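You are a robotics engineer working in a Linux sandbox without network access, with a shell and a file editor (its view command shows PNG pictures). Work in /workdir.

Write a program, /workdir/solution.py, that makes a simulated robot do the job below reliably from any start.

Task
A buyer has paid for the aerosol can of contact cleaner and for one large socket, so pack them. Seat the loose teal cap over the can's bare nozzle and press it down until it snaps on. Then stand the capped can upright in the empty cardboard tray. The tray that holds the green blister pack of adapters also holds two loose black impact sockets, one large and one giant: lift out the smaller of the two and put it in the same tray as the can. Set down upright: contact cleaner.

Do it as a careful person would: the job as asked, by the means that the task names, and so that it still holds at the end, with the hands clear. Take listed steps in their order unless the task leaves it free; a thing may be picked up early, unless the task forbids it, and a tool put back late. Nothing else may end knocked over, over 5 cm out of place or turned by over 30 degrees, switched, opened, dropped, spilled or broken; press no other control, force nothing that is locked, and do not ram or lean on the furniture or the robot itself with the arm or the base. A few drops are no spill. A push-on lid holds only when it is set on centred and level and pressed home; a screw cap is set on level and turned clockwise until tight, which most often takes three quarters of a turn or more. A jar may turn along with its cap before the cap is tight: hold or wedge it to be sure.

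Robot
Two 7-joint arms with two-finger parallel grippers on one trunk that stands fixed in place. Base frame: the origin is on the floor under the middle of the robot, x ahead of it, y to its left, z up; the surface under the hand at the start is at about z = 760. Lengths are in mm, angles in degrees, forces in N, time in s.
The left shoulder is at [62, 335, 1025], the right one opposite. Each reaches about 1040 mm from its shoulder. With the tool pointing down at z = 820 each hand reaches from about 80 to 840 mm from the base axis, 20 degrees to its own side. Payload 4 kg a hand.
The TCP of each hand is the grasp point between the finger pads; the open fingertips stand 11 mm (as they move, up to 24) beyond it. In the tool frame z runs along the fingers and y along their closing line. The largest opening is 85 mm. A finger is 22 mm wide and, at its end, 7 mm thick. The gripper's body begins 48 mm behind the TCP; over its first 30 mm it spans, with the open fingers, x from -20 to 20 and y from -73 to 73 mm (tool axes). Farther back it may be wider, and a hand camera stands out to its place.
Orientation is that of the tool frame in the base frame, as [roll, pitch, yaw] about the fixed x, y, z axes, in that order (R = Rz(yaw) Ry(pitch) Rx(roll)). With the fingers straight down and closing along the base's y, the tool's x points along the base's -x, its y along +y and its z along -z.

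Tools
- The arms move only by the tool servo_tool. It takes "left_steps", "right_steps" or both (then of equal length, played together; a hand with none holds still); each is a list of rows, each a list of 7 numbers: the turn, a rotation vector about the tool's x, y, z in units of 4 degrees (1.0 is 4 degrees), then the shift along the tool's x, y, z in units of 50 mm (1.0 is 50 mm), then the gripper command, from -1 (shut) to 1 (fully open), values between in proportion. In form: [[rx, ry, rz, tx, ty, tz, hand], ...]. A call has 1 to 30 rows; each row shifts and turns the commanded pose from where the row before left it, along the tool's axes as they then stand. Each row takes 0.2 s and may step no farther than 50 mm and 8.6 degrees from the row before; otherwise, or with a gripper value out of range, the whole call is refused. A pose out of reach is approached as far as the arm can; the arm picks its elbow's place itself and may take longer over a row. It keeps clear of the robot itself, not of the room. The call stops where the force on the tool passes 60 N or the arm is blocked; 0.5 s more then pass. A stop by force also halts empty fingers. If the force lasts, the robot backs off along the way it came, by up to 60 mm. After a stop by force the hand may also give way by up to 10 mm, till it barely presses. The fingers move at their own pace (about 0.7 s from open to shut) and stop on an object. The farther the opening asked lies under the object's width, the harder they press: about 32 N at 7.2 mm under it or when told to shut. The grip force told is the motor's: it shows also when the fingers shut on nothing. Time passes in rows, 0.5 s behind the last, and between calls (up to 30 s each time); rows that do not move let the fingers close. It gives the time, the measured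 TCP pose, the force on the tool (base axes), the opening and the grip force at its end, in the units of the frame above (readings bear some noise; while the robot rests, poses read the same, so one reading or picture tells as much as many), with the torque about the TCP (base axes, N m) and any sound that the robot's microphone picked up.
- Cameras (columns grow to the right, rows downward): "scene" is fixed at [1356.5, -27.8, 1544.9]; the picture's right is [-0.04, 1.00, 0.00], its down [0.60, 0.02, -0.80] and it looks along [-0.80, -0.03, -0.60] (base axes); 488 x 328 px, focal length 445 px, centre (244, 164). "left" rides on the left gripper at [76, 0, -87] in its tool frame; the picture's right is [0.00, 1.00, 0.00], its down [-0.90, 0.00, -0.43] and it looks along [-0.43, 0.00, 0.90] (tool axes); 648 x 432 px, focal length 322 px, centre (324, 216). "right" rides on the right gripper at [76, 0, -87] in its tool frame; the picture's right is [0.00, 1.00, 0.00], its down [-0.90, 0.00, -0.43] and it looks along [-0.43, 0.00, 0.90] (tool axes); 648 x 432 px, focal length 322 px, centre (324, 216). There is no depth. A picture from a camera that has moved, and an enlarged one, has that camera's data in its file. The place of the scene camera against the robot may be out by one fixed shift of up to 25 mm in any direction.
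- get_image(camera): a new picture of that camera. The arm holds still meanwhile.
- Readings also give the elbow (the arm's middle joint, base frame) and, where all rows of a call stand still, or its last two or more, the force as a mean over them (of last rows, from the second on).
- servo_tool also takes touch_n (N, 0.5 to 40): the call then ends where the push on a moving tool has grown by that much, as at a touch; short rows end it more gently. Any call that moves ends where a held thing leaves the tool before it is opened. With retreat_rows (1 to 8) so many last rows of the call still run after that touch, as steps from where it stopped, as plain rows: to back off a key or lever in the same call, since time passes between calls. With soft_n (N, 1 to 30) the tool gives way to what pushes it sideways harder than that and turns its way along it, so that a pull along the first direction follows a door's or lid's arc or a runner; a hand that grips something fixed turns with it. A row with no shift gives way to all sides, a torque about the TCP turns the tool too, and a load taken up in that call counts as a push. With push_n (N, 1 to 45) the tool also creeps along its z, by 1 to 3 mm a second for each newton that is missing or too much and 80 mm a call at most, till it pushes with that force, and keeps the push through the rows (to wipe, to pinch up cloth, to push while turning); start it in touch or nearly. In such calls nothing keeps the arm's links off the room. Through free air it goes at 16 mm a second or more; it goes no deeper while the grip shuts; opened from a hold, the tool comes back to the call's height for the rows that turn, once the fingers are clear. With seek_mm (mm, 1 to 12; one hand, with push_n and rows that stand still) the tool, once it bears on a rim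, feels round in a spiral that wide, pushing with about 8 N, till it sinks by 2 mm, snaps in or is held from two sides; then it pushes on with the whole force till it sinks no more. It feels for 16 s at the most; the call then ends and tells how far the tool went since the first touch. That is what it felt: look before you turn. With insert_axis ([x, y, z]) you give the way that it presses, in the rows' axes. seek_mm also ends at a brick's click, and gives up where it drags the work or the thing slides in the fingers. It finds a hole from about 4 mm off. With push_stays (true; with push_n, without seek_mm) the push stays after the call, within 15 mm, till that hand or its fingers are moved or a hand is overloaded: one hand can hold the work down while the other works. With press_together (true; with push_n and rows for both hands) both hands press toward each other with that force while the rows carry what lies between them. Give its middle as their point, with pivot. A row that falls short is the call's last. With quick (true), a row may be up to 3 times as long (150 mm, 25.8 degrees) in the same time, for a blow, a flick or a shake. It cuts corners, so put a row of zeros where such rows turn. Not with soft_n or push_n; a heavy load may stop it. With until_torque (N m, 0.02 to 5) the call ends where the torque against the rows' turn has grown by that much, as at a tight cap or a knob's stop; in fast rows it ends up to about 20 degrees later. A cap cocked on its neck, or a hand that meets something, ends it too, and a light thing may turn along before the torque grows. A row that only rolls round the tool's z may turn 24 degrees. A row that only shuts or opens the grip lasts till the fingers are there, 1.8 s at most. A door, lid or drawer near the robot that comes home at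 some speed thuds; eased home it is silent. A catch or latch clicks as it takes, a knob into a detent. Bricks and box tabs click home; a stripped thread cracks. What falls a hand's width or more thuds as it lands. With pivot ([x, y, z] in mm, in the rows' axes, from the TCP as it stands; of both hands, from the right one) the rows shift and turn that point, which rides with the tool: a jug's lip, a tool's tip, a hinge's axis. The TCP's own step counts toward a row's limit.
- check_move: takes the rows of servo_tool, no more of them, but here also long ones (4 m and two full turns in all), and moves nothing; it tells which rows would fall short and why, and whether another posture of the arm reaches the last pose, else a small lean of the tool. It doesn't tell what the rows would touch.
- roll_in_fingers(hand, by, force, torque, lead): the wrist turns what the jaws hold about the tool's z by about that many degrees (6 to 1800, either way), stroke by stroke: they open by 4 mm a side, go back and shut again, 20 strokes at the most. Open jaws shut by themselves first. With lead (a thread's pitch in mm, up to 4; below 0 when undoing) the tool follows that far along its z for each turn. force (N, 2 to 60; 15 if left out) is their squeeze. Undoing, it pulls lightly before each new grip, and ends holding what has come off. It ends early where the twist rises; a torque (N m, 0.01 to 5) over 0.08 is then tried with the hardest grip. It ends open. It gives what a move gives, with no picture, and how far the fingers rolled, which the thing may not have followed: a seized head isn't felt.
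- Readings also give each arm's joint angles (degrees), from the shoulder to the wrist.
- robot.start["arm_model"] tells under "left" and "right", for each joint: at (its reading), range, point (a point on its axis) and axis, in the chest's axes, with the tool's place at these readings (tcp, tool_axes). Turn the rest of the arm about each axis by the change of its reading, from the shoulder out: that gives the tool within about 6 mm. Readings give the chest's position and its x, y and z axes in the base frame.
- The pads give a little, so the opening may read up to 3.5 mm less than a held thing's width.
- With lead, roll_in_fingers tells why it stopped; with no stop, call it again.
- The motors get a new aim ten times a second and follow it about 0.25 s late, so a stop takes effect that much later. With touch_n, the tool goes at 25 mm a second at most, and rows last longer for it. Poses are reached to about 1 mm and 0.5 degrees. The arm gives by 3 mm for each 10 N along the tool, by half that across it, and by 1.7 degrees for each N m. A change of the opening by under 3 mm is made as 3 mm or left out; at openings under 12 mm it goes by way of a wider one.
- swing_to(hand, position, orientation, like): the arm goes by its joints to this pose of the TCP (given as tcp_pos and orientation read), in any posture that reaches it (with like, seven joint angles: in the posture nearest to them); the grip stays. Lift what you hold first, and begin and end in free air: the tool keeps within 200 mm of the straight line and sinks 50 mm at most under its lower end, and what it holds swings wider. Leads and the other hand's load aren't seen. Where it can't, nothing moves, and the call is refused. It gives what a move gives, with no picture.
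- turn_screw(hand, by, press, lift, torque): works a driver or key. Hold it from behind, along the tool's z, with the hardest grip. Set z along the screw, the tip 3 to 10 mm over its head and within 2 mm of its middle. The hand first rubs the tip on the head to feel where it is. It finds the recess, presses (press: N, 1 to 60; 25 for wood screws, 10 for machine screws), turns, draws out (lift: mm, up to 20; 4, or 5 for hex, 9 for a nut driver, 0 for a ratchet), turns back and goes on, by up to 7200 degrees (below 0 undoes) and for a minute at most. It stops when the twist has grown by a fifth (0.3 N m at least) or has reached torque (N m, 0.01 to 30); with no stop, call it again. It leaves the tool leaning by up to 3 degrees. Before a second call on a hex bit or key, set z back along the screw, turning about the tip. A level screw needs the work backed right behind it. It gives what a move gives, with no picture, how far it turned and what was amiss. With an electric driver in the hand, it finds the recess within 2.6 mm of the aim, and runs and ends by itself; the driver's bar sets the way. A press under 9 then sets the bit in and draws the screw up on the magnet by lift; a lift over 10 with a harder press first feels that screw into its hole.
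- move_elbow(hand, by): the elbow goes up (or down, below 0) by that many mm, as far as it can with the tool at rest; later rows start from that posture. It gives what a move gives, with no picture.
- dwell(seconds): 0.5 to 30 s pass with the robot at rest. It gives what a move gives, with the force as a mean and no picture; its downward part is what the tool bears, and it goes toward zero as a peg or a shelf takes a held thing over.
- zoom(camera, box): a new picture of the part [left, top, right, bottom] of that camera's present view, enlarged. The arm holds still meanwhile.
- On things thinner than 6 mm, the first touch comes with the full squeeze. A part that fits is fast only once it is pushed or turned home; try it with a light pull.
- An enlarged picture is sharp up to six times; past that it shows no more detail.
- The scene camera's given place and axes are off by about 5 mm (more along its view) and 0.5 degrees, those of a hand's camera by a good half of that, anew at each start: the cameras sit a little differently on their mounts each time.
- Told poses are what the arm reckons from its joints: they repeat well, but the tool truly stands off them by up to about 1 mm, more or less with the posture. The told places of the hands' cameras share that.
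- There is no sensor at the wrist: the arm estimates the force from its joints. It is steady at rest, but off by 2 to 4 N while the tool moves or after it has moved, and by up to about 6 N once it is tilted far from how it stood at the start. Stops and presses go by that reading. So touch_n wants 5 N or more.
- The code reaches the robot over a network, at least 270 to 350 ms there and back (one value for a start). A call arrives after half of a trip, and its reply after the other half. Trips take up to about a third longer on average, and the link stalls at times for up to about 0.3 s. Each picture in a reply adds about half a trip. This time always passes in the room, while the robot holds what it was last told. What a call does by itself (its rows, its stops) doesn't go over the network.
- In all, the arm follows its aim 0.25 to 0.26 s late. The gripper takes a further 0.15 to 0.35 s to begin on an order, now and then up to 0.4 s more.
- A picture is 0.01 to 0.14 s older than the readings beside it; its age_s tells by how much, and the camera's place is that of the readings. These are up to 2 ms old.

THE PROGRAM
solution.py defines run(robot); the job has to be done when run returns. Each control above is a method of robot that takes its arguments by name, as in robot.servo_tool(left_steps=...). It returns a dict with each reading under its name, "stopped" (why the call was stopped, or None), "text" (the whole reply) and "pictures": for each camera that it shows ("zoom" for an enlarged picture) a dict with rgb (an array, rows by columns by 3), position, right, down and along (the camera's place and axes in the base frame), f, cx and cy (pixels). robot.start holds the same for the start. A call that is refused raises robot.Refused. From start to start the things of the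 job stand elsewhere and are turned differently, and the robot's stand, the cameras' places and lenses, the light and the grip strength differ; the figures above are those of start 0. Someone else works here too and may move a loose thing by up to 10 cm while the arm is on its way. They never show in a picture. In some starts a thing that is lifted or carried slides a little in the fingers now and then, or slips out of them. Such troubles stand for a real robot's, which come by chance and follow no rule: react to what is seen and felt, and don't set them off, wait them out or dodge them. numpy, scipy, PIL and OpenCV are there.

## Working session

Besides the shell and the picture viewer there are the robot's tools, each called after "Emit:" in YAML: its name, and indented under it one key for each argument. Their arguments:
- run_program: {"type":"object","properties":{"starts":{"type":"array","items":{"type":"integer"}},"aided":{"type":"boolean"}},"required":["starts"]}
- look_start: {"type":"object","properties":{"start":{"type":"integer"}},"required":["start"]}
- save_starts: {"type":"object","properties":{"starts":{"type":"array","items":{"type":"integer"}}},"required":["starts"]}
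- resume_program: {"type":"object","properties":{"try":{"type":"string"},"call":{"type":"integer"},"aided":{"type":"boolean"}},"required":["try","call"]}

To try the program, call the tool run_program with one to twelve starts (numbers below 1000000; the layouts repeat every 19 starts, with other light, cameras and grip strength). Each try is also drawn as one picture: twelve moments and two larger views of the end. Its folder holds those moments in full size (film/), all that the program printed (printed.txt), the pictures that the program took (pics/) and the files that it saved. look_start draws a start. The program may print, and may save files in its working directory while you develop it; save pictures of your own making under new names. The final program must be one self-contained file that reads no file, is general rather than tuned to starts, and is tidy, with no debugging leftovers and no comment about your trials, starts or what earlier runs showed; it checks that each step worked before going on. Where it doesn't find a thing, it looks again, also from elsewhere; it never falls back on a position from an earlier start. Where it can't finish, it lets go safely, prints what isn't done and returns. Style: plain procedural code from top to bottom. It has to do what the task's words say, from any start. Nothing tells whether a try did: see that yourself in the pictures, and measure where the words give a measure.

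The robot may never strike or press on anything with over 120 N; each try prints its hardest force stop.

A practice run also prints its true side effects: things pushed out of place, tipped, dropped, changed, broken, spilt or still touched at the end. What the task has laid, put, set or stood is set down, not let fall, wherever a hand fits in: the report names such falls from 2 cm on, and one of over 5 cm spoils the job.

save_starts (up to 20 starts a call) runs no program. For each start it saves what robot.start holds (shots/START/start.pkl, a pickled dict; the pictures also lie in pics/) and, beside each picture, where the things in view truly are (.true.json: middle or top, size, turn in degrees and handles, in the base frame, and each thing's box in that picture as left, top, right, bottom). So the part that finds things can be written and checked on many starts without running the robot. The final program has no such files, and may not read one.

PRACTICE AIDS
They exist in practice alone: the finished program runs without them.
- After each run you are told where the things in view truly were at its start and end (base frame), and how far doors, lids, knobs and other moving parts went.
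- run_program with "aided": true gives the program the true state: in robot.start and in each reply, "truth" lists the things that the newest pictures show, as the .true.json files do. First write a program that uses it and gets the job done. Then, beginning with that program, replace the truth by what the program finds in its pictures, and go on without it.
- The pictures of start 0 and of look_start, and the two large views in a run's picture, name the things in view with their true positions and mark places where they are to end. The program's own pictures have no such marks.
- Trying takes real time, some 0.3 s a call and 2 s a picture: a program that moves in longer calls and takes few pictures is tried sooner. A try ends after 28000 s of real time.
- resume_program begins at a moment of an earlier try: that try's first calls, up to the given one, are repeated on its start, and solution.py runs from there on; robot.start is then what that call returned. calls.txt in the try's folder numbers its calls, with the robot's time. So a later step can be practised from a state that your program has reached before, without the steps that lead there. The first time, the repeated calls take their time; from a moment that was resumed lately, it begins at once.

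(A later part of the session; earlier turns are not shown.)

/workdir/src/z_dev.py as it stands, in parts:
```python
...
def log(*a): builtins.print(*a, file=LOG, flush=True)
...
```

```bash
cd /workdir && ls runs/009_start1 | head -30; cut -c1-230 runs/009_start1/log.txt
```

```text
calls.txt
film
film.png
log.txt
p001_left.pkl
p002_right.pkl
p003_right.pkl
p004_right.pkl
p005_right.pkl
p006_right.pkl
p007_left.pkl
p008_right.pkl
p009_right.pkl
p010_left.pkl
p011_right.pkl
p012_left.pkl
p013_right.pkl
p014_right.pkl
p015_left.pkl
p016_right.pkl
p017_right.pkl
p018_left.pkl
p019_right.pkl
p020_left.pkl
p021_right.pkl
p022_left.pkl
p023_right.pkl
p024_left.pkl
p025_right.pkl
p026_left.pkl
        truth can [ 457. -213.  841.] tilt 0 yaw -17.0
        truth tray [ 750. -310.  764.] tilt None yaw -90.0
        truth sock [587. 275. 792.] tilt 0 yaw -52.0
    t7.8 r [499.7, -279.5, 1100.1] [0.2, 24.8] F [0.9, -0.6, -2.0] gap 85.2 0.0 J [-4, 1, -13, 101, 5, 54, -11] el 1445  
        truth lid [ 460. -300.  783.] tilt 0 yaw -90.0
    t11.8 l [600.0, 110.3, 1119.8] [-84.9, 54.9] F [-1.9, -2.7, 0.0] gap 85.2 0.1 J [-30, 40, -52, 74, -25, 64, 84] el 1349  
    t13.5 r [500.6, -280.5, 1100.2] [7.4, 25.4] F [-0.2, 0.5, -1.6] gap 85.2 0.1 J [-6, 1, -12, 101, -1, 52, 2] el 1445  
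   find_cap ['pic2', 890.0] -> None 0.0s
   find_cap ['pic2', 760.0] -> [455.8, -301.1, 783.0, 0.0, 0.0] 0.0s
    t15.2 r [499.8, -279.2, 1099.8] [6.7, 24.9] F [0.5, 0.1, -1.1] gap 85.2 0.1 J [-6, 1, -12, 101, 0, 53, 0] el 1446  
   find_bare_can ['pic3'] -> [452.5, -214.6, 760.0] 0.0s
    t18.2 r [436.2, -329.0, 985.3] [55.1, 25.1] F [1.4, -0.5, -0.6] gap 85.2 0.0 J [-33, 9, -15, 116, -28, 52, 90] el 1440  
    t19.2 r [438.5, -327.1, 984.7] [55.0, 24.8] F [0.9, -1.1, -1.3] gap 85.2 0.0 J [-32, 9, -15, 115, -28, 52, 89] el 1440  
   find_cap ['pic4', 760.0] -> [459.1, -302.5, 783.0, 0.0, 0.0] 0.0s
    t24.3 r [437.1, -279.6, 985.1] [-45.5, 25.0] F [2.3, -0.2, -1.0] gap 85.2 0.1 J [6, 9, -24, 115, 35, 54, -95] el 1440  
   find_cap ['pic5', 760.0] -> [457.6, -298.6, 783.0, 0.0, 0.0] 0.0s
    t27.5 r [427.5, -302.5, 984.6] [4.9, 25.1] F [1.1, 0.8, -1.1] gap 85.2 0.1 J [-10, -2, -13, 127, -2, 30, 3] el 1445  
   find_cap ['pic6', 760.0] -> [460.1, -299.9, 783.0, 0.0, 0.0] 0.0s
   find_bare_can ['pic7'] -> [455.8, -213.6, 760.0] 0.0s
   roomiest_yaw ['right', 'pic6', 'bench', [460.1, -299.9, 783.0, 0.0, 0.0], [460.1, -299.9, 790.0], 0, 85.0, [455.8, -213.6, 760.0]] -> -40.0 0.0s
    t30.9 r [460.4, -299.7, 985.7] [-40.1, -0.3] F [0.5, -1.2, -0.8] gap 85.2 0.2 J [-2, 17, -8, 98, 2, 65, -47] el 1428  
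    t32.5 r [460.0, -300.2, 858.9] [-39.9, -0.3] F [-0.5, -0.5, 0.3] gap 85.2 0.1 J [0, 27, -6, 110, 4, 43, -48] el 1399  
        truth tray [ 750. -310.  787.] tilt 0 yaw -90.0
   find_cap ['pic8', 760.0] -> [459.7, -299.4, 783.0, 0.0, 0.0] 0.0s
    t36.7 r [459.9, -299.4, 790.6] [-39.9, -0.1] F [0.4, -1.2, 0.0] gap 85.2 0.1 J [0, 35, -5, 115, 5, 30, -48] el 1370  
        truth tray [ 750. -310.  764.] tilt None yaw -90.0
        truth tray [ 750. -310.  787.] tilt 0 yaw -90.0
    t38.8 r [460.7, -299.5, 791.7] [-39.9, 0.0] F [0.0, -1.0, 2.6] gap 61.2 13.3 J [0, 35, -5, 115, 5, 30, -48] el 1370  
        truth tray [ 750. -310.  764.] tilt None yaw -90.0
        truth tray [ 750. -310.  787.] tilt 0 yaw -90.0
    t40.6 r [460.8, -299.7, 984.4] [-40.0, -0.2] F [0.1, -0.6, -1.1] gap 61.2 12.7 J [0, 17, -6, 99, 2, 65, -46] el 1428  
        truth tray [ 750. -310.  764.] tilt None yaw -90.0
        truth lid [ 461. -300.  975.] tilt 1 yaw -90.0
    t43.0 r [393.5, -232.7, 994.9] [17.1, -0.1] F [1.3, -1.4, -0.2] gap 61.2 13.4 J [1, 10, -18, 106, 4, 65, -3] el 1439  
        truth lid [ 394. -233.  986.] tilt 1 yaw -33.0
   find_held_cap ['pic9', 'arr', [393.5, -232.7, 986.2, 17.1, 0.0]] -> [393.6, -232.8, 985.6, 17.1, 3.9] 0.1s
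   find_valve ['pic9', [452.5, -214.6, 760.0]] -> [457.7, -212.8, 760.0] 0.1s
    t45.5 r [457.6, -212.7, 965.8] [17.5, -0.0] F [-0.8, -1.0, -0.7] gap 61.2 13.2 J [2, 20, -20, 98, 8, 62, -6] el 1419  
        truth lid [ 458. -213.  957.] tilt 1 yaw -33.0
   find_bare_can ['pic10'] -> None 0.0s
    t50.4 r [457.3, -212.4, 922.0] [17.5, 0.0] F [-1.0, -1.1, 0.8] gap 65.5 28.6 J [2, 24, -19, 103, 9, 55, -8] el 1411 : the force on the tool changed by as much as was asked; the 
        truth lid [ 457. -213.  914.] tilt 0 yaw -33.0
    t52.1 r [457.2, -212.4, 922.1] [17.5, 0.0] F [-0.8, -0.9, -0.1] gap 65.5 37.9 J [2, 24, -19, 103, 9, 55, -8] el 1411  
    t55.5 r [459.1, -211.0, 910.2] [17.8, 0.6] F [-3.3, -0.8, 25.4] gap 64.8 36.2 J [3, 24, -18, 104, 10, 52, -8] el 1407  snap
        truth tray [ 750. -310.  787.] tilt 0 yaw -90.0
    t57.5 r [459.8, -210.7, 910.4] [17.7, 0.5] F [-1.0, -0.9, -0.8] gap 84.8 0.1 J [3, 25, -18, 104, 10, 52, -8] el 1407  
        truth tray [ 750. -310.  764.] tilt None yaw -90.0
        truth tray [ 750. -310.  787.] tilt 0 yaw -90.0
    t58.9 r [457.1, -212.4, 967.8] [17.2, 0.2] F [-0.8, -0.6, -0.9] gap 84.8 0.0 J [2, 20, -19, 98, 7, 62, -6] el 1421  
        truth tray [ 750. -310.  764.] tilt None yaw -90.0
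    t60.0 r [459.9, -210.5, 979.3] [18.1, 0.3] F [1.7, -2.0, -0.6] gap 84.8 0.1 J [2, 20, -19, 97, 7, 64, -6] el 1421  
    t61.1 r [459.9, -210.8, 985.7] [18.0, 0.4] F [1.3, -1.5, -1.0] gap 84.8 0.0 J [2, 19, -19, 96, 7, 66, -6] el 1423  
    t63.5 r [500.0, -280.7, 1099.1] [7.0, 24.8] F [-0.8, -0.3, -3.0] gap 84.8 0.0 J [-9, 1, -15, 101, 0, 53, 1] el 1444  
   find_tray ['pic11', [750.0, -300.0], 300, 0.9] -> None 0.4s
   find_tray ['pic12', [750.0, -300.0], 300, 0.9] -> [746.0, -308.2, 787.0, 0.1, 0.0] 0.7s
    t67.6 r [500.4, -279.6, 1099.9] [7.0, 24.8] F [-0.4, -0.3, -2.6] gap 84.8 0.1 J [-9, 1, -15, 101, 0, 53, 1] el 1444  
   find_cap ['pic13', 890.0] -> [455.5, -211.1, 913.0, 0.0, 0.0] 0.0s
    t69.7 r [424.0, -221.5, 1043.3] [17.6, 25.5] F [1.3, -0.6, -0.4] gap 84.8 0.1 J [-5, -6, -18, 118, -5, 42, 7] el 1443  
   find_cap ['pic14', 890.0] -> [457.0, -212.1, 913.0, 0.0, 0.0] 0.0s
   find_tray ['pic15', [746.0, -308.2, 787.0, 0.1, 0.0], 132, 0.6] -> [746.0, -308.1, 787.0, 0.1, 0.0] 0.1s
   side_yaw [[457.0, -212.1, 913.0, 0.0, 0.0]] -> 67.3 0.0s
    t74.8 r [427.3, -284.5, 1010.7] [67.1, 69.8] F [-1.7, -1.5, -2.1] gap 84.8 0.0 J [-22, 29, 26, 126, -67, 92, 159] el 1392  
    t76.8 r [426.1, -282.9, 876.8] [67.3, 69.9] F [-2.3, -2.1, -1.5] gap 84.8 0.0 J [-45, 50, -5, 127, -69, 67, 175] el 1296  
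   find_cap ['pic16', 890.0] -> [458.8, -209.2, 913.0, 0.0, 0.0] 0.0s
    t79.0 r [456.6, -215.8, 849.7] [67.3, 69.8] F [-1.7, -2.7, -2.6] gap 84.8 0.0 J [-59, 66, -42, 128, -73, 31, 175] el 1198  
        truth tray [ 750. -310.  787.] tilt 0 yaw -90.0
    t80.7 r [455.9, -215.5, 850.2] [67.3, 69.9] F [-2.4, -2.3, -2.2] gap 65.5 39.2 J [-59, 66, -42, 128, -73, 31, 175] el 1198  
        truth tray [ 750. -310.  764.] tilt None yaw -90.0
        truth tray [ 750. -310.  787.] tilt 0 yaw -90.0
   find_held_cap ['pic17', 'arr', [457.0, -212.1, 913.0, 67.3, 0.0]] -> [458.6, -210.7, 914.0, 67.3, -0.5] 0.0s
   find_tray ['pic18', [746.0, -308.1, 787.0, 0.1, 0.0], 132, 0.6] -> [745.8, -308.2, 787.0, 0.1, 0.0] 0.2s
    t83.6 r [455.8, -215.7, 918.5] [67.3, 69.8] F [-2.3, -2.1, -5.6] gap 65.5 38.5 J [-64, 57, -51, 129, -66, 32, 159] el 1259  
        truth can [ 457. -212.  909.] tilt 0 yaw -20.0
        truth tray [ 750. -310.  764.] tilt None yaw -90.0
        truth lid [ 457. -212.  981.] tilt 0 yaw -38.0
   find_held_cap ['pic19', 'arr', [456.9, -212.3, 981.3, 67.3, 0.0]] -> [458.7, -210.8, 982.2, 67.3, -0.8] 0.0s
   side_yaw [[799.5, -311.6, 724.2]] -> 1.8 0.0s
    t86.6 r [531.3, -236.8, 919.4] [52.6, 70.0] F [-1.2, -0.7, -5.2] gap 65.5 38.8 J [-45, 46, -27, 129, -98, 50, 175] el 1317  
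        truth can [ 534. -234.  910.] tilt 0 yaw -34.0
        truth lid [ 534. -234.  982.] tilt 0 yaw -53.0
        truth tray [ 750. -310.  787.] tilt 0 yaw -90.0
   find_tray ['pic20', [745.8, -308.2, 787.0, 0.1, 0.0], 132, 0.6] -> [745.8, -308.3, 787.0, 0.1, 0.0] 0.1s
   find_held_cap ['pic21', 'arr', [533.2, -233.8, 982.2, 52.6, 0.0]] -> [534.9, -232.9, 983.1, 52.6, -1.1] 0.0s
   side_yaw [[798.8, -310.6, 724.3]] -> 1.9 0.0s
    t89.1 r [575.2, -249.3, 919.5] [44.6, 70.3] F [-1.3, -1.0, -4.9] gap 65.5 38.8 J [-33, 44, -14, 128, -110, 58, 176] el 1328  
        truth can [ 578. -247.  910.] tilt 0 yaw -42.0
        truth tray [ 750. -310.  764.] tilt None yaw -90.0
        truth lid [ 578. -247.  982.] tilt 0 yaw -61.0
        truth tray [ 750. -310.  787.] tilt 0 yaw -90.0
   find_tray ['pic22', [745.8, -308.3, 787.0, 0.1, 0.0], 132, 0.6] -> [745.3, -308.3, 787.0, 0.0, 0.0] 0.2s
   find_held_cap ['pic23', 'arr', [577.5, -246.6, 982.3, 44.6, 0.0]] -> [579.1, -245.8, 983.6, 44.6, -1.3] 0.0s
   side_yaw [[798.0, -310.3, 723.9]] -> 1.9 0.0s
    t91.6 r [618.1, -261.2, 918.4] [36.1, 69.7] F [-0.3, -0.1, -5.9] gap 65.5 38.7 J [-26, 43, -11, 127, -124, 58, 176] el 1331  
        truth can [ 621. -259.  909.] tilt 0 yaw -51.0
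        truth tray [ 750. -310.  764.] tilt None yaw -90.0
        truth lid [ 621. -259.  981.] tilt 0 yaw -69.0
        truth tray [ 750. -310.  787.] tilt 0 yaw -90.0
   find_tray ['pic24', [745.3, -308.3, 787.0, 0.0, 0.0], 132, 0.6] -> [784.2, -347.0, 787.0, -89.8, 0.0] 0.1s
   find_held_cap ['pic25', 'arr', [620.8, -258.9, 981.2, 36.1, 0.0]] -> [623.2, -257.7, 982.8, 36.1, -0.8] 0.0s
   side_yaw [[780.8, -404.1, 723.6]] -> -5.5 0.0s
    t94.3 r [652.2, -291.1, 918.4] [27.6, 69.9] F [0.0, 0.8, -4.4] gap 65.2 38.8 J [-20, 43, -6, 126, -133, 59, 174] el 1331  
        truth can [ 655. -289.  908.] tilt 0 yaw -55.0
        truth tray [ 750. -310.  764.] tilt None yaw -90.0
        truth lid [ 655. -290.  980.] tilt 0 yaw -74.0
        truth tray [ 750. -310.  787.] tilt 0 yaw -90.0
   find_tray ['pic26', [784.2, -347.0, 787.0, -89.8, 0.0], 132, 0.6] -> None 0.1s
   find_held_cap ['pic27', 'arr', [655.2, -289.2, 981.2, 27.6, 0.0]] -> [656.3, -289.0, 981.3, 27.6, -1.5] 0.0s
   side_yaw [[781.9, -402.7, 725.1]] -> -5.4 0.0s
    t97.0 r [686.3, -319.9, 920.7] [18.7, 70.3] F [0.1, 1.3, -5.7] gap 65.2 38.9 J [-12, 43, 3, 124, -144, 60, 170] el 1331  
        truth can [ 689. -319.  910.] tilt 1 yaw -64.0
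        truth tray [ 750. -310.  764.] tilt None yaw -90.0
        truth lid [ 689. -319.  982.] tilt 1 yaw -82.0
        truth tray [ 750. -310.  787.] tilt 0 yaw -90.0
   find_tray ['pic28', [784.2, -347.0, 787.0, -89.8, 0.0], 132, 0.6] -> [745.9, -308.2, 787.0, 0.1, 0.0] 0.1s
   find_held_cap ['pic29', 'arr', [689.6, -318.5, 983.5, 18.7, 0.0]] -> [690.2, -318.7, 983.4, 18.7, -1.8] 0.0s
   side_yaw [[798.5, -307.9, 725.3]] -> 2.1 0.0s
    t99.9 r [798.5, -308.0, 919.7] [2.5, 69.7] F [1.7, 0.4, -5.8] gap 65.2 39.1 J [19, 50, 27, 107, -168, 46, 153] el 1293  
        truth can [ 802. -307.  909.] tilt 0 yaw -80.0
        truth tray [ 750. -310.  764.] tilt None yaw -90.0
        truth lid [ 802. -307.  981.] tilt 0 yaw -99.0
        truth tray [ 750. -310.  787.] tilt 0 yaw -90.0
   find_tray ['pic30', [745.9, -308.2, 787.0, 0.1, 0.0], 132, 0.6] -> [746.0, -308.2, 787.0, -0.1, 0.0] 0.1s
   find_held_cap ['pic31', 'arr', [802.1, -307.6, 982.5, 2.5, 0.0]] -> [803.6, -307.2, 982.9, 2.5, -1.6] 0.0s
    t102.7 r [799.0, -307.5, 871.6] [2.5, 69.9] F [1.7, 0.2, -4.6] gap 65.2 38.6 J [24, 59, 34, 107, -170, 52, 146] el 1240  
        truth can [ 802. -307.  861.] tilt 0 yaw -80.0
        truth tray [ 750. -310.  764.] tilt None yaw -90.0
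        truth lid [ 802. -307.  933.] tilt 0 yaw -99.0
        truth tray [ 750. -310.  787.] tilt 0 yaw -90.0
    t105.3 r [799.6, -307.3, 855.1] [2.4, 69.7] F [0.2, -0.7, -1.6] gap 65.2 38.9 J [24, 61, 34, 106, -171, 53, 146] el 1227  the force on the tool changed by as much as was asked; the  
        truth can [ 803. -307.  844.] tilt 0 yaw -80.0
        truth tray [ 750. -310.  764.] tilt None yaw -90.0
        truth lid [ 803. -307.  917.] tilt 0 yaw -99.0
        truth tray [ 750. -310.  787.] tilt 0 yaw -90.0
    t106.8 r [799.6, -307.3, 855.1] [2.5, 69.7] F [0.3, -0.8, -1.8] gap 85.2 0.0 J [24, 61, 34, 106, -171, 53, 146] el 1227  
        truth tray [ 750. -310.  764.] tilt None yaw -90.0
        truth tray [ 750. -310.  787.] tilt 0 yaw -90.0
    t108.4 r [724.0, -310.4, 883.0] [2.4, 69.8] F [2.0, 2.6, -1.9] gap 85.2 0.0 J [26, 54, 35, 122, -170, 62, 148] el 1266  
        truth tray [ 750. -310.  764.] tilt None yaw -90.0
        truth tray [ 750. -310.  787.] tilt 0 yaw -90.0
   find_cap ['pic32', 894.0] -> [806.5, -307.4, 917.0, 0.0, 0.0] 0.0s
   find_tray ['pic33', [746.0, -308.2, 787.0, -0.1, 0.0], 132, 0.6] -> [746.0, -263.6, 787.0, 0.1, 0.0] 0.1s
    t111.2 r [724.5, -310.7, 984.5] [2.5, 69.6] F [0.8, -0.2, -1.9] gap 85.2 0.0 J [31, 40, 44, 121, -160, 48, 143] el 1343  
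        truth tray [ 750. -310.  764.] tilt None yaw -90.0
        truth tray [ 750. -310.  787.] tilt 0 yaw -90.0
    t116.0 r [498.6, -278.3, 1098.7] [6.8, 25.5] F [0.7, 0.9, -1.7] gap 85.2 0.0 J [74, 40, 119, 104, -55, 82, 54] el 1343  
        truth tray [ 750. -310.  764.] tilt None yaw -90.0
    t117.2 r [500.5, -280.6, 1100.1] [7.3, 24.9] F [-0.2, -0.2, -1.5] gap 85.2 0.1 J [73, 40, 118, 103, -54, 82, 54] el 1346  
   handover_spot [] -> [[462.5, -220.0, 760.0], 'pic34'] 0.1s
    t120.0 r [449.1, -499.9, 1048.4] [-19.8, 10.0] F [0.5, 0.0, -0.3] gap 85.2 0.0 J [35, 39, 103, 98, -45, 85, 51] el 1349  
    t123.2 l [559.8, 300.3, 1100.3] [-3.9, 25.1] F [0.5, -2.8, 1.4] gap 85.2 0.0 J [-17, 10, -23, 92, 5, 54, -4] el 1439  
   find_pack ['pic35'] -> [597.3, 416.3, 840.0] 0.0s
   find_socket ['pic35', [597.3, 416.3, 840.0], 240, 'card'] -> [584.2, 274.4, 792.0, 38.3, 0.0] 0.6s
    t126.8 l [561.0, 252.2, 984.6] [43.3, 25.3] F [1.5, -0.6, 1.7] gap 85.2 0.0 J [26, 23, 4, 96, 27, 54, -79] el 1413  
   find_socket ['pic36', [584.2, 274.4, 792.0, 38.3, 0.0], 110, 'card'] -> [585.2, 272.9, 792.0, 38.1, 0.0] 0.1s
    t131.1 l [567.6, 300.7, 985.3] [-57.2, 25.2] F [-2.6, -2.6, 0.8] gap 85.2 0.1 J [-47, 35, -58, 93, 11, 51, 49] el 1373  
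   find_socket ['pic37', [585.2, 272.9, 792.0, 38.1, 0.0], 110, 'card'] -> [583.9, 276.3, 792.0, 38.3, 0.0] 0.1s
    t134.0 l [554.2, 278.3, 984.3] [-6.0, 24.7] F [0.6, -1.2, -0.2] gap 85.2 0.0 J [-16, 16, -27, 108, 15, 34, -13] el 1429  
   find_socket ['pic38', [586.0, 275.1, 792.0], 110, 'card'] -> [586.0, 275.2, 792.0, 38.2, 0.0] 0.1s
   roomiest_yaw ['left', 'pic38', 'brown', [586.0, 275.2, 792.0, 38.2, 0.0], [586.0, 275.2, 808.0], 10, 74] -> 108.5 0.0s
    t136.1 l [554.2, 278.0, 984.3] [-6.3, 24.7] F [0.5, -1.7, 0.5] gap 74.4 0.1 J [-16, 16, -27, 108, 15, 34, -13] el 1429  
    t140.2 l [586.3, 276.2, 984.3] [108.8, 9.8] F [-0.3, -2.2, 0.8] gap 74.4 0.0 J [15, 36, 9, 68, 4, 81, -118] el 1363  
    t141.6 l [586.3, 274.5, 878.7] [108.6, 9.8] F [1.1, -1.2, 1.0] gap 74.4 0.0 J [15, 42, 8, 78, 4, 65, -120] el 1339  
   find_socket ['pic39', [586.0, 275.2, 792.0, 38.2, 0.0], 110, 'card'] -> [585.8, 275.8, 792.0, 38.3, 0.0] 0.2s
    t146.2 l [586.3, 274.5, 808.0] [108.6, 9.8] F [1.2, -1.4, 1.2] gap 74.4 0.0 J [15, 47, 8, 82, 3, 56, -120] el 1309  
    t147.7 l [586.6, 275.5, 809.4] [108.7, 9.8] F [0.6, 1.0, 1.0] gap 58.3 39.3 J [15, 47, 8, 82, 3, 56, -120] el 1310  
    t149.4 l [586.0, 274.1, 902.2] [108.6, 9.8] F [0.3, -1.4, -0.1] gap 40.4 0.1 J [15, 40, 8, 76, 4, 68, -119] el 1347 the held thing left the tool; the commanded pose is now the  
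        truth sock [590. 273. 792.] tilt 0 yaw -51.0
PRINT Trying again: the held thing slipped out
    t151.2 l [586.3, 274.0, 902.6] [108.6, 9.8] F [0.1, -0.8, -0.2] gap 85.2 0.0 J [15, 40, 8, 76, 4, 68, -119] el 1345  
    t152.9 l [589.4, 262.6, 971.9] [108.6, 9.8] F [0.3, -2.1, -1.5] gap 85.2 0.0 J [16, 37, 8, 68, 4, 79, -119] el 1359  
    t153.9 l [590.0, 262.9, 984.3] [108.6, 9.8] F [-0.4, -0.6, -0.1] gap 85.2 0.0 J [16, 37, 8, 67, 4, 82, -119] el 1360  
    t158.0 l [560.3, 299.3, 1100.3] [-4.0, 25.1] F [0.4, -0.6, -0.3] gap 85.2 0.0 J [-12, 9, -18, 92, 4, 54, -3] el 1439  
   find_pack ['pic40'] -> [595.8, 420.3, 840.0] 0.0s
   find_socket ['pic40', [595.8, 420.3, 840.0], 240, 'card'] -> [589.6, 273.6, 792.0, 39.8, 0.0] 0.7s
    t160.8 l [556.7, 277.9, 984.5] [-6.7, 24.6] F [-0.5, -0.4, 0.3] gap 85.2 0.1 J [-8, 15, -17, 107, 8, 34, -7] el 1430  
   find_socket ['pic41', [589.6, 273.6, 792.0, 39.8, 0.0], 110, 'card'] -> [589.3, 273.1, 792.0, 39.3, 0.0] 0.2s
   roomiest_yaw ['left', 'pic41', 'brown', [589.3, 273.1, 792.0, 39.3, 0.0], [589.3, 273.1, 808.0], 10, 74] -> 108.3 0.0s
    t163.0 l [556.9, 277.9, 984.8] [-6.7, 24.6] F [-0.5, -0.5, 0.4] gap 74.4 0.0 J [-8, 15, -17, 107, 8, 34, -7] el 1431  
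    t167.1 l [589.4, 274.0, 984.8] [108.6, 9.8] F [0.1, -2.0, -0.4] gap 74.4 0.0 J [20, 37, 17, 67, -1, 81, -114] el 1360  
    t168.6 l [589.7, 272.9, 878.7] [108.4, 9.8] F [0.4, -1.0, 0.4] gap 74.4 0.0 J [20, 42, 16, 78, -2, 66, -115] el 1333  
   find_socket ['pic42', [589.3, 273.1, 792.0, 39.3, 0.0], 110, 'card'] -> [589.1, 274.0, 792.0, 39.3, 0.0] 0.2s
    t173.1 l [589.6, 273.1, 807.8] [108.4, 9.8] F [-0.1, -0.6, 0.9] gap 74.4 0.1 J [19, 48, 15, 81, -3, 56, -116] el 1305  
    t174.6 l [590.2, 273.1, 808.4] [108.4, 9.8] F [2.6, -0.9, 0.7] gap 58.3 38.7 J [19, 48, 15, 81, -3, 56, -116] el 1306  
    t176.6 l [588.7, 273.0, 939.7] [108.4, 9.8] F [0.9, -1.3, -7.6] gap 58.0 39.3 J [20, 39, 17, 73, -2, 74, -114] el 1351  
        truth sock [589. 273. 922.] tilt 1 yaw -51.0
    t181.6 l [476.2, -170.0, 937.5] [-38.1, 10.0] F [-0.2, -1.6, 0.0] gap 40.4 0.0 J [42, 46, -22, 60, 20, 67, -24] el 1316  the held thing left the tool; the commanded pose is now the thud
        truth sock [462. -86. 790.] tilt 92 yaw 145.0
        truth tray [ 750. -310.  787.] tilt 0 yaw -90.0
PRINT Trying again: the held thing slipped out
    t183.2 l [475.7, -169.9, 937.6] [-38.0, 10.1] F [-0.4, -0.4, 0.5] gap 85.2 0.1 J [42, 46, -22, 60, 20, 67, -24] el 1316  
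        truth tray [ 750. -310.  764.] tilt None yaw -90.0
        truth tray [ 750. -310.  787.] tilt 0 yaw -90.0
    t184.7 l [465.9, -162.1, 1006.6] [-38.0, 10.1] F [-0.7, -2.5, 0.2] gap 85.2 0.0 J [42, 42, -22, 55, 19, 76, -23] el 1338  
        truth tray [ 750. -310.  764.] tilt None yaw -90.0
    t188.9 l [561.0, 298.7, 1099.9] [-4.2, 25.0] F [-0.3, -1.4, 1.1] gap 85.2 0.1 J [-5, 9, -10, 92, 2, 54, -1] el 1441  
   find_pack ['pic43'] -> [598.7, 418.1, 840.0] 0.0s
   find_socket ['pic43', [598.7, 418.1, 840.0], 240, 'card'] -> None 0.6s
    t192.4 l [680.1, 301.3, 1101.1] [-3.1, 25.1] F [-0.2, -0.8, -0.5] gap 85.2 0.0 J [-4, 25, -10, 70, 6, 60, -3] el 1406  
   find_pack ['pic44'] -> [581.4, 407.9, 840.0] 0.0s
   find_socket ['pic44', [581.4, 407.9, 840.0], 240, 'card'] -> None 0.5s
    t196.3 l [500.4, 449.3, 1100.3] [14.7, 24.8] F [1.6, -0.6, 0.6] gap 85.2 0.0 J [-18, 3, -3, 99, 0, 53, 1] el 1445  
   find_pack ['pic45'] -> [562.3, 440.1, 840.0] 0.0s
   find_socket ['pic45', [562.3, 440.1, 840.0], 240, 'card'] -> None 0.5s
    t200.6 l [559.4, 150.8, 1101.0] [-20.5, 25.0] F [-0.5, -1.7, 0.6] gap 85.2 0.0 J [5, 13, -19, 87, 6, 55, -4] el 1435  
   find_pack ['pic46'] -> [617.4, 416.7, 840.0] 0.0s
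   find_socket ['pic46', [617.4, 416.7, 840.0], 240, 'card'] -> None 0.3s
PRINT Stopped: the large socket isn't to be seen. Not done: lift the socket out; put the socket in the tray; check the tray.
mount {'left': array([-1.09770887, -2.08671383]), 'right': array([-0.80650026, -2.65176229])} clock 200.6
```

View /workdir/runs/009_start1/film.png

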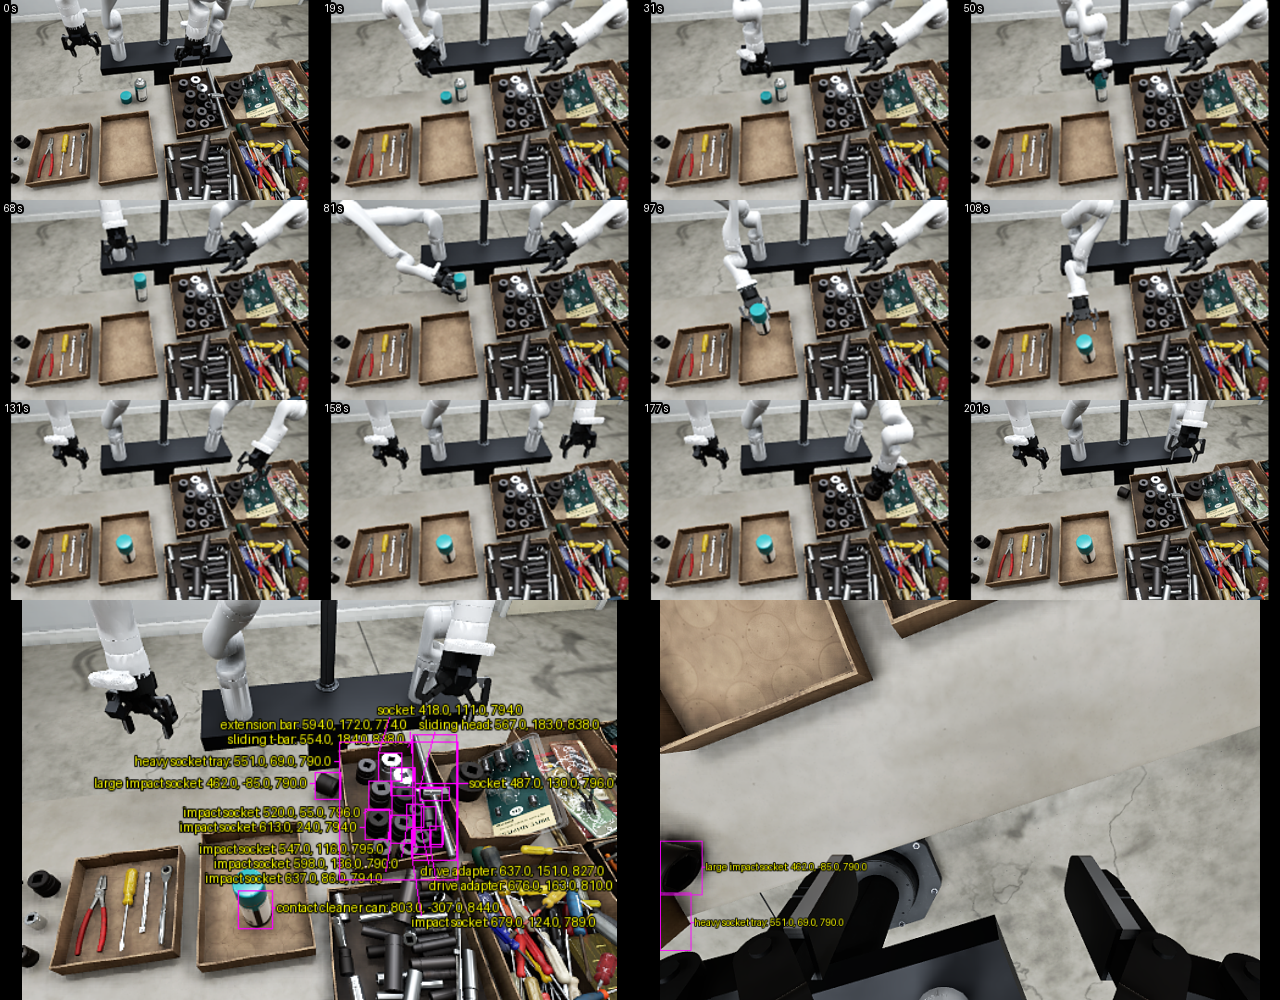

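```bash
cd /workdir && ls runs/005_start1 | head -40 | tr '\n' ' '; echo; grep -n -i "left\| l " runs/005_start1/log.txt | cut -c1-200 | head -40; cat dev/show.py; python dev/show.py /tmp/a.png 2 runs/009_start1/p038_left.pkl runs/009_start1/p039_left.pkl runs/009_start1/p041_left.pkl runs/009_start1/p042_left.pkl; tail -32 runs/009_start1/calls.txt | cut -c1-220
```

```text
calls.txt film film.png pics printed.txt s01_surveyL.pkl s02_surveyR.pkl s03_surveyT.pkl s04_cap_hi.pkl s05_cap_lo.pkl s06_cap_held.pkl s07_can_off.pkl s08_can_over.pkl s09_capped.pkl s10_capped_tilt.pkl s11_can_held.pkl s12_can_tray.pkl s13_can_set.pkl s14_sock_hi.pkl s15_sock_lo.pkl s16_sock_held.pkl s17_sock_relay.pkl s18_sock_put.pkl s19_sock2_hi.pkl s20_sock2_lo.pkl s21_sock2_held.pkl s22_sock_tray.pkl s23_end.pkl solution.py 
import sys,cv2,numpy as np,pickle,os
out=sys.argv[1]; n=int(sys.argv[2]); W=int(os.environ.get('W',648)); H=W*2//3
ims=[]
for f in sys.argv[3:]:
    d=pickle.load(open(f,'rb')); im=np.ascontiguousarray(d['pic']['rgb'][:,:,::-1])
    s=min(W/im.shape[1],H/im.shape[0]); im=cv2.resize(im,None,fx=s,fy=s,interpolation=cv2.INTER_AREA if s<1 else cv2.INTER_CUBIC)
    c=np.zeros((H,W,3),np.uint8); c[:im.shape[0],:im.shape[1]]=im[:H,:W]
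    cv2.putText(c,f[-36:],(3,14),0,0.45,(0,255,255),1); ims.append(c)
while len(ims)%n: ims.append(ims[0]*0)
cv2.imwrite(out,np.vstack([np.hstack(ims[i:i+n]) for i in range(0,len(ims),n)]))
87 136.1 s servo_tool
88 140.2 s servo_tool
89 141.6 s servo_tool
90 142.1 s get_image
91 146.2 s servo_tool
92 147.7 s servo_tool
93 149.4 s servo_tool
94 151.2 s servo_tool
95 152.9 s servo_tool
96 153.9 s servo_tool
97 158.0 s servo_tool
98 158.3 s get_image
99 160.8 s servo_tool
100 161.2 s get_image
101 163.0 s servo_tool
102 167.1 s servo_tool
103 168.6 s servo_tool
104 168.9 s get_image
105 173.1 s servo_tool
106 174.6 s servo_tool
107 176.6 s servo_tool
108 181.6 s servo_tool
109 183.2 s servo_tool
110 184.7 s servo_tool
111 188.9 s servo_tool
112 189.2 s get_image
113 192.4 s servo_tool
114 192.8 s get_image
115 196.3 s servo_tool
116 196.6 s get_image
117 200.6 s servo_tool
118 200.9 s get_imagegrep: runs/005_start1/log.txt: No such file or directory
```

View /tmp/a.png

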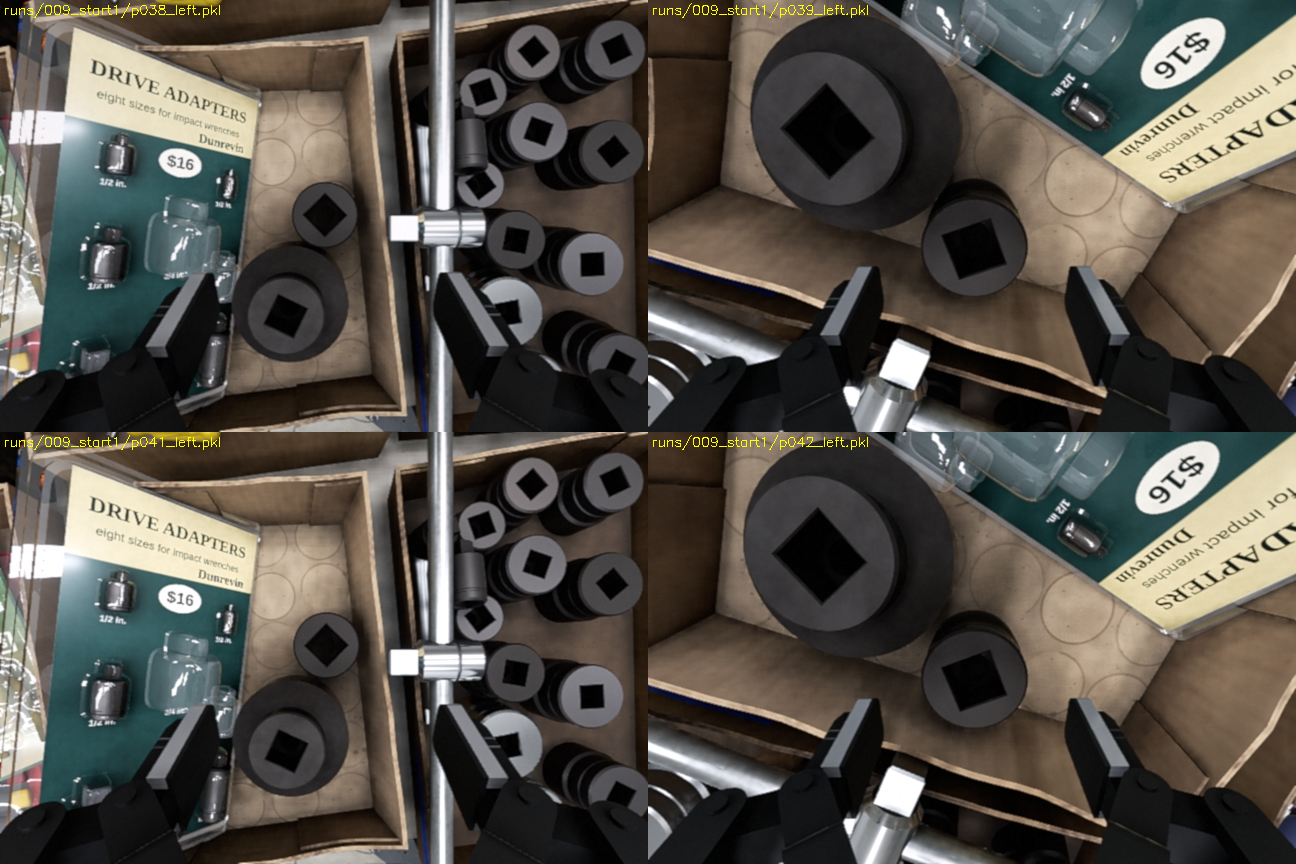

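```bash
cd /workdir && grep -n -i "sock" runs/005_start1/printed.txt | cut -c1-220 | head -30; echo; grep -n "left\|sock\|def " runs/006_start4/solution.py | sed -n 1,80p | cut -c1-200
```

```text
59:      MOVED sock [587. 275. 792.] -> [587. 275. 810.] tilt 0 yaw -52.0
62:      MOVED sock [587. 275. 810.] -> [ 442. -147.  932.] tilt 1 yaw -37.0
67:      MOVED sock [ 442. -147.  932.] -> [ 442. -146.  788.] tilt 0 yaw -37.0
75:      MOVED sock [ 442. -146.  788.] -> [ 441. -145.  805.] tilt 0 yaw -36.0
78:      MOVED sock [ 441. -145.  805.] -> [ 664. -310.  868.] tilt 1 yaw -66.0
86:      MOVED sock [ 664. -310.  868.] -> [ 663. -311.  792.] tilt 0 yaw -66.0

3:SH={'left':np.array([62.,335,1025]),'right':np.array([62.,-330,1025])}
6:def print(*a,**k): builtins.print(*a,**k,file=LOG,flush=True)
7:st={'n':0,'g':{'left':85,'right':85}}
8:def pose(h):
11:def ori(yaw=0,tilt=0):
14:def heading(h,p): return np.degrees(np.arctan2(p[1]-SH[h][1],p[0]-SH[h][0]))
15:def rows(p0,R0,p1,R1,g,step=40,turn=8):
23:def G(mm): return float(np.clip(mm/42.5-1,-1,1))
24:def servo(h,rs,**k):
31:def go(h,p,R=None,step=40,**k):
36:def grip(h,mm,n=1):
39:K={'lid':'lid','contact cleaner can':'can','large impact socket':'sock','sold tray':'tray','giant impact socket':'giant','heavy socket tray':'heavy'}
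41:def upd(truth):
49:def shot(c,tag):
54:def swing(h,p,R,like):
57:def xy(n,z): return np.array([*T[n]['c'][:2],z])
58:def hover(h,n,z,R,tag,off=(0,0,0)):
62:def held(h): return st['r'][h+'_finger_gap']>st['g'][h]+1.5 and st['r'][h+'_grasp_force']>3
63:def run(robot):
65:    swing('left',[520,290,1100],ori(0,25),[5,10,0,80,0,65,0])
67:    shot('left','surveyL'); shot('right','surveyR')
102:    h='left'
106:        hover(h,'sock',1000,ori(0,15),'sock_hi'); 
107:        grip(h,74); hover(h,'sock',880,R,'sock_lo')
108:        go(h,xy('sock',808),R,step=20,touch_n=10); grip(h,40)
109:        go(h,xy('sock',830),R,step=20); shot(h,'sock_held')
110:        go(h,xy('sock',950),R)
113:        go(h,relay+[0,0,950],R); shot(h,'sock_relay')
116:        grip(h,85); go(h,relay+[0,0,900],R); shot(h,'sock_put'); go(h,relay+[0,0,1000],R); break
120:        R=ori(heading(h,T['sock']['c']),25)
121:        hover(h,'sock',1000,R,'sock2_hi');hover(h,'sock',870,R,'sock2_lo')
122:        go(h,xy('sock',797),R,step=20); grip(h,40)
123:        go(h,xy('sock',815),R,step=20); shot(h,'sock2_held')
124:        go(h,xy('sock',880),R)
127:        hover(h,'tray',880,R,'sock_tray',(-85,0,0))
```

```bash
cd /workdir && cat > dev/lg.sh <<'E'
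#!/bin/bash
# compact log view: lg.sh run from to
grep -v "truth tray" runs/$1/log.txt | sed -e 's/\.0\b//g' -e 's/, / /g' -e 's/the force on the tool changed by as much as was asked.*the/TOUCH/' -e 's/; the commanded pose is now the//' | sed -n "${2:-1},${3:-9999}p" | cut -c1-190
E
chmod +x dev/lg.sh; dev/lg.sh 009_start4 | grep -n "" | sed -n '42,90p'
```

```text
42:    t58.5 r [499.1 -279.7 1099.4] [7.1 25.1] F [1.4 -0.9 -0.2] gap 85.2 0 J [8 0 2 102 0 53 1] el 1446  
43:   find_tray ['pic12' [750 -300] 300 0.9] -> None 0.6s
44:   find_tray ['pic13' [750 -300] 300 0.9] -> [849.5 -353.7 787 -0.1 0] 0.5s
45:    t61.5 r [500.7 -279.7 1100.9] [7.1 24.8] F [1.2 -0.4 -0.3] gap 85.2 0 J [8 1 2 101 -1 54 2] el 1446  
46:   find_cap ['pic14' 890] -> [524.8 -251.4 913 0 0] 0.0s
47:    t63.4 r [492.8 -257.2 1042.5] [10.6 24.9] F [-0.4 -0.5 0.3] gap 85.2 0 J [10 3 1 110 -1 42 2] el 1444  
48:   find_cap ['pic15' 890] -> [525.4 -251.1 913 0 0] 0.0s
49:   find_tray ['pic16' [849.5 -353.7 787 -0.1 0] 132 0.6] -> [849.6 -353.7 787 -0.1 0] 0.2s
50:   side_yaw [[525.4 -251.1 913 0 0]] -> 55.3 0.0s
51:    t68.5 r [481.5 -315.8 1010.2] [55 70.2] F [-1 0.1 -0.6] gap 85.2 0 J [-26 29 21 126 -78 85 155] el 1392  
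52:    t70.8 r [480.7 -313 877.1] [55.3 70.4] F [-1.2 1.9 1.5] gap 85.2 0 J [-51 51 -14 127 -80 60 175] el 1289  
53:    t71.8 r [480.5 -316.5 876.9] [54.7 70.4] F [-2 3.8 0.2] gap 85.2 0 J [-52 51 -14 127 -80 60 175] el 1289  
54:   find_cap ['pic17' 890] -> [526 -249.2 913 0 0] 0.0s
55:    t74.2 r [524.7 -253.3 849.6] [54.9 70.1] F [-2.6 2.8 -0.4] gap 85.2 0.1 J [-71 85 -67 125 -68 2 168] el 1065  
56:    t75.8 r [524.3 -253.1 849.8] [54.8 70.1] F [-2.4 2.1 -1] gap 65.3 23 J [-72 85 -67 125 -68 2 168] el 1065  
57:   find_held_cap ['pic18' 'arr' [525.4 -251.1 913 54.8 0]] -> [527.7 -248.4 913 54.8 -0.4] 0.0s
58:   find_tray ['pic19' [849.6 -353.7 787 -0.1 0] 132 0.6] -> [849.5 -353.6 787 -0.1 0] 0.1s
59:    t78.6 r [523.9 -253.2 918.4] [54.9 70] F [-1.1 0.9 -3.3] gap 65.3 23.2 J [-72 73 -70 126 -59 7 148] el 1154  
60:        truth can [ 525. -252.  909.] tilt 0 yaw -136
61:        truth lid [ 525. -251.  981.] tilt 0 yaw -53
62:   find_held_cap ['pic20' 'arr' [525 -251.2 981.6 54.9 0]] -> [527.4 -248.6 982.2 54.9 -0.4] 0.0s
63:   side_yaw [[903.2 -355.6 723.2]] -> -1.4 0.0s
64:    t80.7 r [634.3 -284.2 918.8] [38.3 70.1] F [-2.3 1.9 -3.1] gap 65.3 23.1 J [-66 92 -89 120 -52 -26 141] el 1014  
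65:        truth can [ 636. -282.  910.] tilt 0 yaw -152
66:        truth lid [ 636. -283.  982.] tilt 0 yaw -69
67:   find_tray ['pic21' [849.5 -353.6 787 -0.1 0] 132 0.6] -> [850.4 -354.1 787 0.3 0] 0.1s
68:   find_held_cap ['pic22' 'arr' [635.9 -282.6 982 38.3 0]] -> [639.4 -280.7 982.2 38.3 -0.9] 0.0s
69:   side_yaw [[902.6 -354.6 723.6]] -> -1.3 0.0s
70:    t83.2 r [678.3 -295.2 918.4] [31.7 70.1] F [-1.9 0.9 -1.6] gap 65.3 22.8 J [-61 96 -93 117 -45 -34 136] el 985  
71:        truth can [ 680. -294.  909.] tilt 0 yaw -159
72:        truth lid [ 680. -294.  981.] tilt 0 yaw -76
73:   find_tray ['pic23' [850.4 -354.1 787 0.3 0] 132 0.6] -> [888.8 -392.6 787 -90.1 0] 0.1s
74:   find_held_cap ['pic24' 'arr' [680.1 -293.8 981.6 31.7 0]] -> [683 -292.1 982 31.7 -0.9] 0.0s
75:   side_yaw [[886.2 -448 723.4]] -> -7.8 0.0s
76:    t85.5 r [714.8 -322.5 918.7] [24.9 70] F [-0.7 1.1 -1.5] gap 65.3 22.6 J [-59 98 -96 113 -40 -40 133] el 973  
77:        truth can [ 716. -321.  910.] tilt 0 yaw -166
78:        truth lid [ 716. -321.  982.] tilt 0 yaw -83
79:   find_tray ['pic25' [888.8 -392.6 787 -90.1 0] 132 0.6] -> [888.9 -393 787 -90.1 0] 0.1s
80:   find_held_cap ['pic26' 'arr' [716.8 -321.3 981.9 24.9 0]] -> [719.7 -319.8 982.3 24.9 -0.8] 0.0s
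81:   side_yaw [[886.2 -448 723.4]] -> -7.8 0.0s
82:    t87.7 r [751.3 -348.2 918.2] [18.2 69.8] F [-0.8 2.2 -3.1] gap 65.3 22.9 J [-56 99 -97 109 -36 -45 129] el 965  
83:        truth can [ 753. -347.  909.] tilt 0 yaw -172
84:        truth lid [ 753. -347.  981.] tilt 0 yaw -89
85:   find_tray ['pic27' [888.9 -393 787 -90.1 0] 132 0.6] -> None 0.1s
86:   find_held_cap ['pic28' 'arr' [753.4 -347.2 981.4 18.2 0]] -> [756.4 -346.7 981.4 18.2 -0.8] 0.0s
87:   side_yaw [[886.1 -446.8 723.8]] -> -7.7 0.0s
88:    t90.1 r [787.7 -375 919] [11.3 70.2] F [-0.2 2.9 -2.6] gap 65.3 22.7 J [-52 100 -99 104 -31 -49 125] el 957  
89:        truth can [ 790. -374.  908.] tilt 1 yaw -179
90:        truth lid [ 789. -375.  980.] tilt 1 yaw -95
```

```bash
cd /workdir && dev/lg.sh 009_start4 | grep -v "truth\|find_held\|side_yaw" | sed -n '68,200p' | awk 'NR<14 || NR>88' ; sed -n 52,66p runs/005_start1/printed.txt | cut -c1-200
```

```text
    t102.2 r [902.3 -351.3 925.8] [-1 69.9] F [1 -0.2 -1.5] gap 65.3 22.6 J [-33 99 -102 82 -23 -56 119] el 966  
   find_tray ['pic39' [849.6 -353.3 787 -0.1 0] 132 0.6] -> [810.4 -392.7 787 -89.9 0] 0.1s
    t104.4 r [869.7 -382.6 926] [-3.4 70] F [-0.4 0.7 -1.9] gap 65.3 22.9 J [-38 100 -102 90 -21 -61 117] el 961  
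   find_tray ['pic41' [810.4 -392.7 787 -89.9 0] 132 0.6] -> [849.5 -353.4 787 -0.1 0] 0.2s
    t106.8 r [901.6 -351.1 924.8] [-1.4 70] F [0 -0.9 -2.2] gap 65.3 22.8 J [-33 99 -102 82 -22 -57 118] el 967  
   find_tray ['pic43' [849.5 -353.4 787 -0.1 0] 132 0.6] -> [810.2 -392.3 787 -89.9 0] 0.1s
    t109.2 r [870 -383.3 925.6] [-3.3 70.2] F [1 0 -1.6] gap 65.3 22.5 J [-38 100 -102 90 -21 -61 117] el 960  
   find_tray ['pic45' [810.2 -392.3 787 -89.9 0] 132 0.6] -> [849.5 -353.5 787 -0.1 0] 0.1s
    t111.4 r [901.8 -350.4 926] [-1.4 69.9] F [-1.3 0.3 -3.8] gap 65.3 23.1 J [-33 98 -102 82 -22 -57 118] el 968  
   find_tray ['pic47' [849.5 -353.5 787 -0.1 0] 132 0.6] -> [810.7 -392.6 787 -89.8 0] 0.1s
    t113.7 r [870.6 -381.8 925.7] [-3.7 70.3] F [0.5 1.1 -1.1] gap 65.3 22.3 J [-38 100 -102 90 -20 -61 116] el 962  
   find_tray ['pic49' [810.7 -392.6 787 -89.8 0] 132 0.6] -> [849.6 -354 787 0.1 0] 0.1s
    t116.4 r [902.2 -351.4 925.5] [-1 69.6] F [0.1 0.3 -2.3] gap 65.3 23.1 J [-33 98 -102 82 -23 -56 119] el 969  
go left [ 587.  275. 1000.]   t 75.2 [586.6, 274.5, 1000.0] F [-0.8, -1.1, 0.3] gap 85.2 0.0 J [  1  23  -9  89   7  54 -12] el 1414  
      MOVED tray [ 750. -310.  787.] -> [ 750. -310.  764.] tilt None yaw -90.0
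grip left 74   t 77.2 [586.2, 274.9, 999.7] F [-0.6, -1.4, 0.5] gap 74.4 0.0 J [  0  22  -9  89   7  54 -12] el 1414  
go left [587. 275. 880.]   t 79.6 [588.1, 275.8, 880.8] F [0.0, -0.6, 0.8] gap 74.4 0.0 J [ -7  41 -22  82  16  60  42] el 1345  
go left [587. 275. 808.]   t 84.1 [586.4, 275.3, 807.2] F [0.0, -1.1, 1.5] gap 74.4 0.0 J [ -6  46 -20  87  18  50  39] el 1316  
grip left 40   t 85.7 [586.6, 274.7, 809.1] F [-1.1, -1.0, 3.6] gap 58.0 38.6 J [ -5  46 -20  86  18  51  39] el 1316  
go left [587. 275. 830.]   t 87.1 [586.5, 275.3, 827.9] F [-0.6, -1.6, -7.5] gap 58.0 39.0 J [ -6  44 -20  86  18  52  40] el 1327  
      MOVED sock [587. 275. 792.] -> [587. 275. 810.] tilt 0 yaw -52.0
go left [587. 275. 950.]   t 89.3 [587.1, 276.0, 949.6] F [-1.0, -0.7, -7.4] gap 58.0 39.0 J [ -7  36 -23  76  14  70  44] el 1364  
go left [ 441. -146.  950.]   t 92.7 [441.2, -146.0, 948.7] F [-0.6, -0.1, -7.3] gap 58.0 38.4 J [ 43  47 -19  55  14  79 -14] el 1313  
      MOVED sock [587. 275. 810.] -> [ 442. -147.  932.] tilt 1 yaw -37.0
go left [ 441. -146.  825.]   t 95.0 [441.2, -145.7, 826.9] F [-0.2, -0.8, -6.4] gap 58.0 38.8 J [ 43  54 -17  65  15  64 -16] el 1275  
go left [ 441. -146.  785.]   t 97.8 [441.1, -145.6, 805.5] F [-0.5, -0.4, -5.3] gap 58.0 38.8 J [ 43  55 -17  66  16  61 -16] el 1266 stopped in row 10 (left hand): the force on the tool changed by a
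grip left 85   t 99.5 [441.1, -145.6, 805.6] F [-0.4, -1.8, 0.3] gap 85.2 0.1 J [ 43  55 -17  66  16  61 -16] el 1266  
go left [ 441. -146.  900.]   t 101.0 [440.3, -145.4, 900.2] F [-1.0, -0.9, -0.2] gap 85.2 0.0 J [ 43  49 -18  60  14  72 -14] el 1303  
```

```bash
cd /workdir && for r in 006_start9 007_start9 008_start13 006_start5 006_start8; do echo == $r; f=runs/$r/log.txt; [ -f $f ] || f=runs/$r/printed.txt; grep -v "MOVED tray \[[^]]*\] -> \[[^]]*764" $f | sed -e 's/\.0\b//g' -e 's/, / /g' -e 's/J \[[^]]*\]//' -e 's/  */ /g' | cut -c1-150 | grep -n -B3 -A4 -i "left the tool\|thud" | head -24; done
```

```text
== 006_start9
34-go right [ 527. -155. 925.] t 67.3 [526.9 -154.6 923.9] F [-0.5 1.9 -3] gap 65.1 28.9 el 1421 
35- MOVED can [ 527. -155. 841.] -> [ 528. -155. 858.] tilt 0 yaw 84
36- MOVED lid [ 527. -155. 913.] -> [ 527. -155. 931.] tilt 0 yaw 31
37:go right [ 528. -155. 985.] t 69.2 [528.5 -155.6 986] F [-2.2 0 0.6] gap 50 0 el 1431 stopped in row 2 (right hand): the held thing left the tool; the
38-grip right 85 t 70.9 [528.3 -155.6 985.9] F [-2.8 -0.4 0.9] gap 84.7 0 el 1431 
39- MOVED can [ 528. -155. 858.] -> [586. -63. 793.] tilt 90 yaw -74
40- MOVED lid [ 527. -155. 931.] -> [656. -42. 793.] tilt 90 yaw -74
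41-go right [586. -63. 990.] t 73.4 [586.2 -63 989.2] F [-1.4 1.1 0] gap 84.7 0 el 1404 
== 007_start9
== 008_start13
== 006_start5
== 006_start8
```

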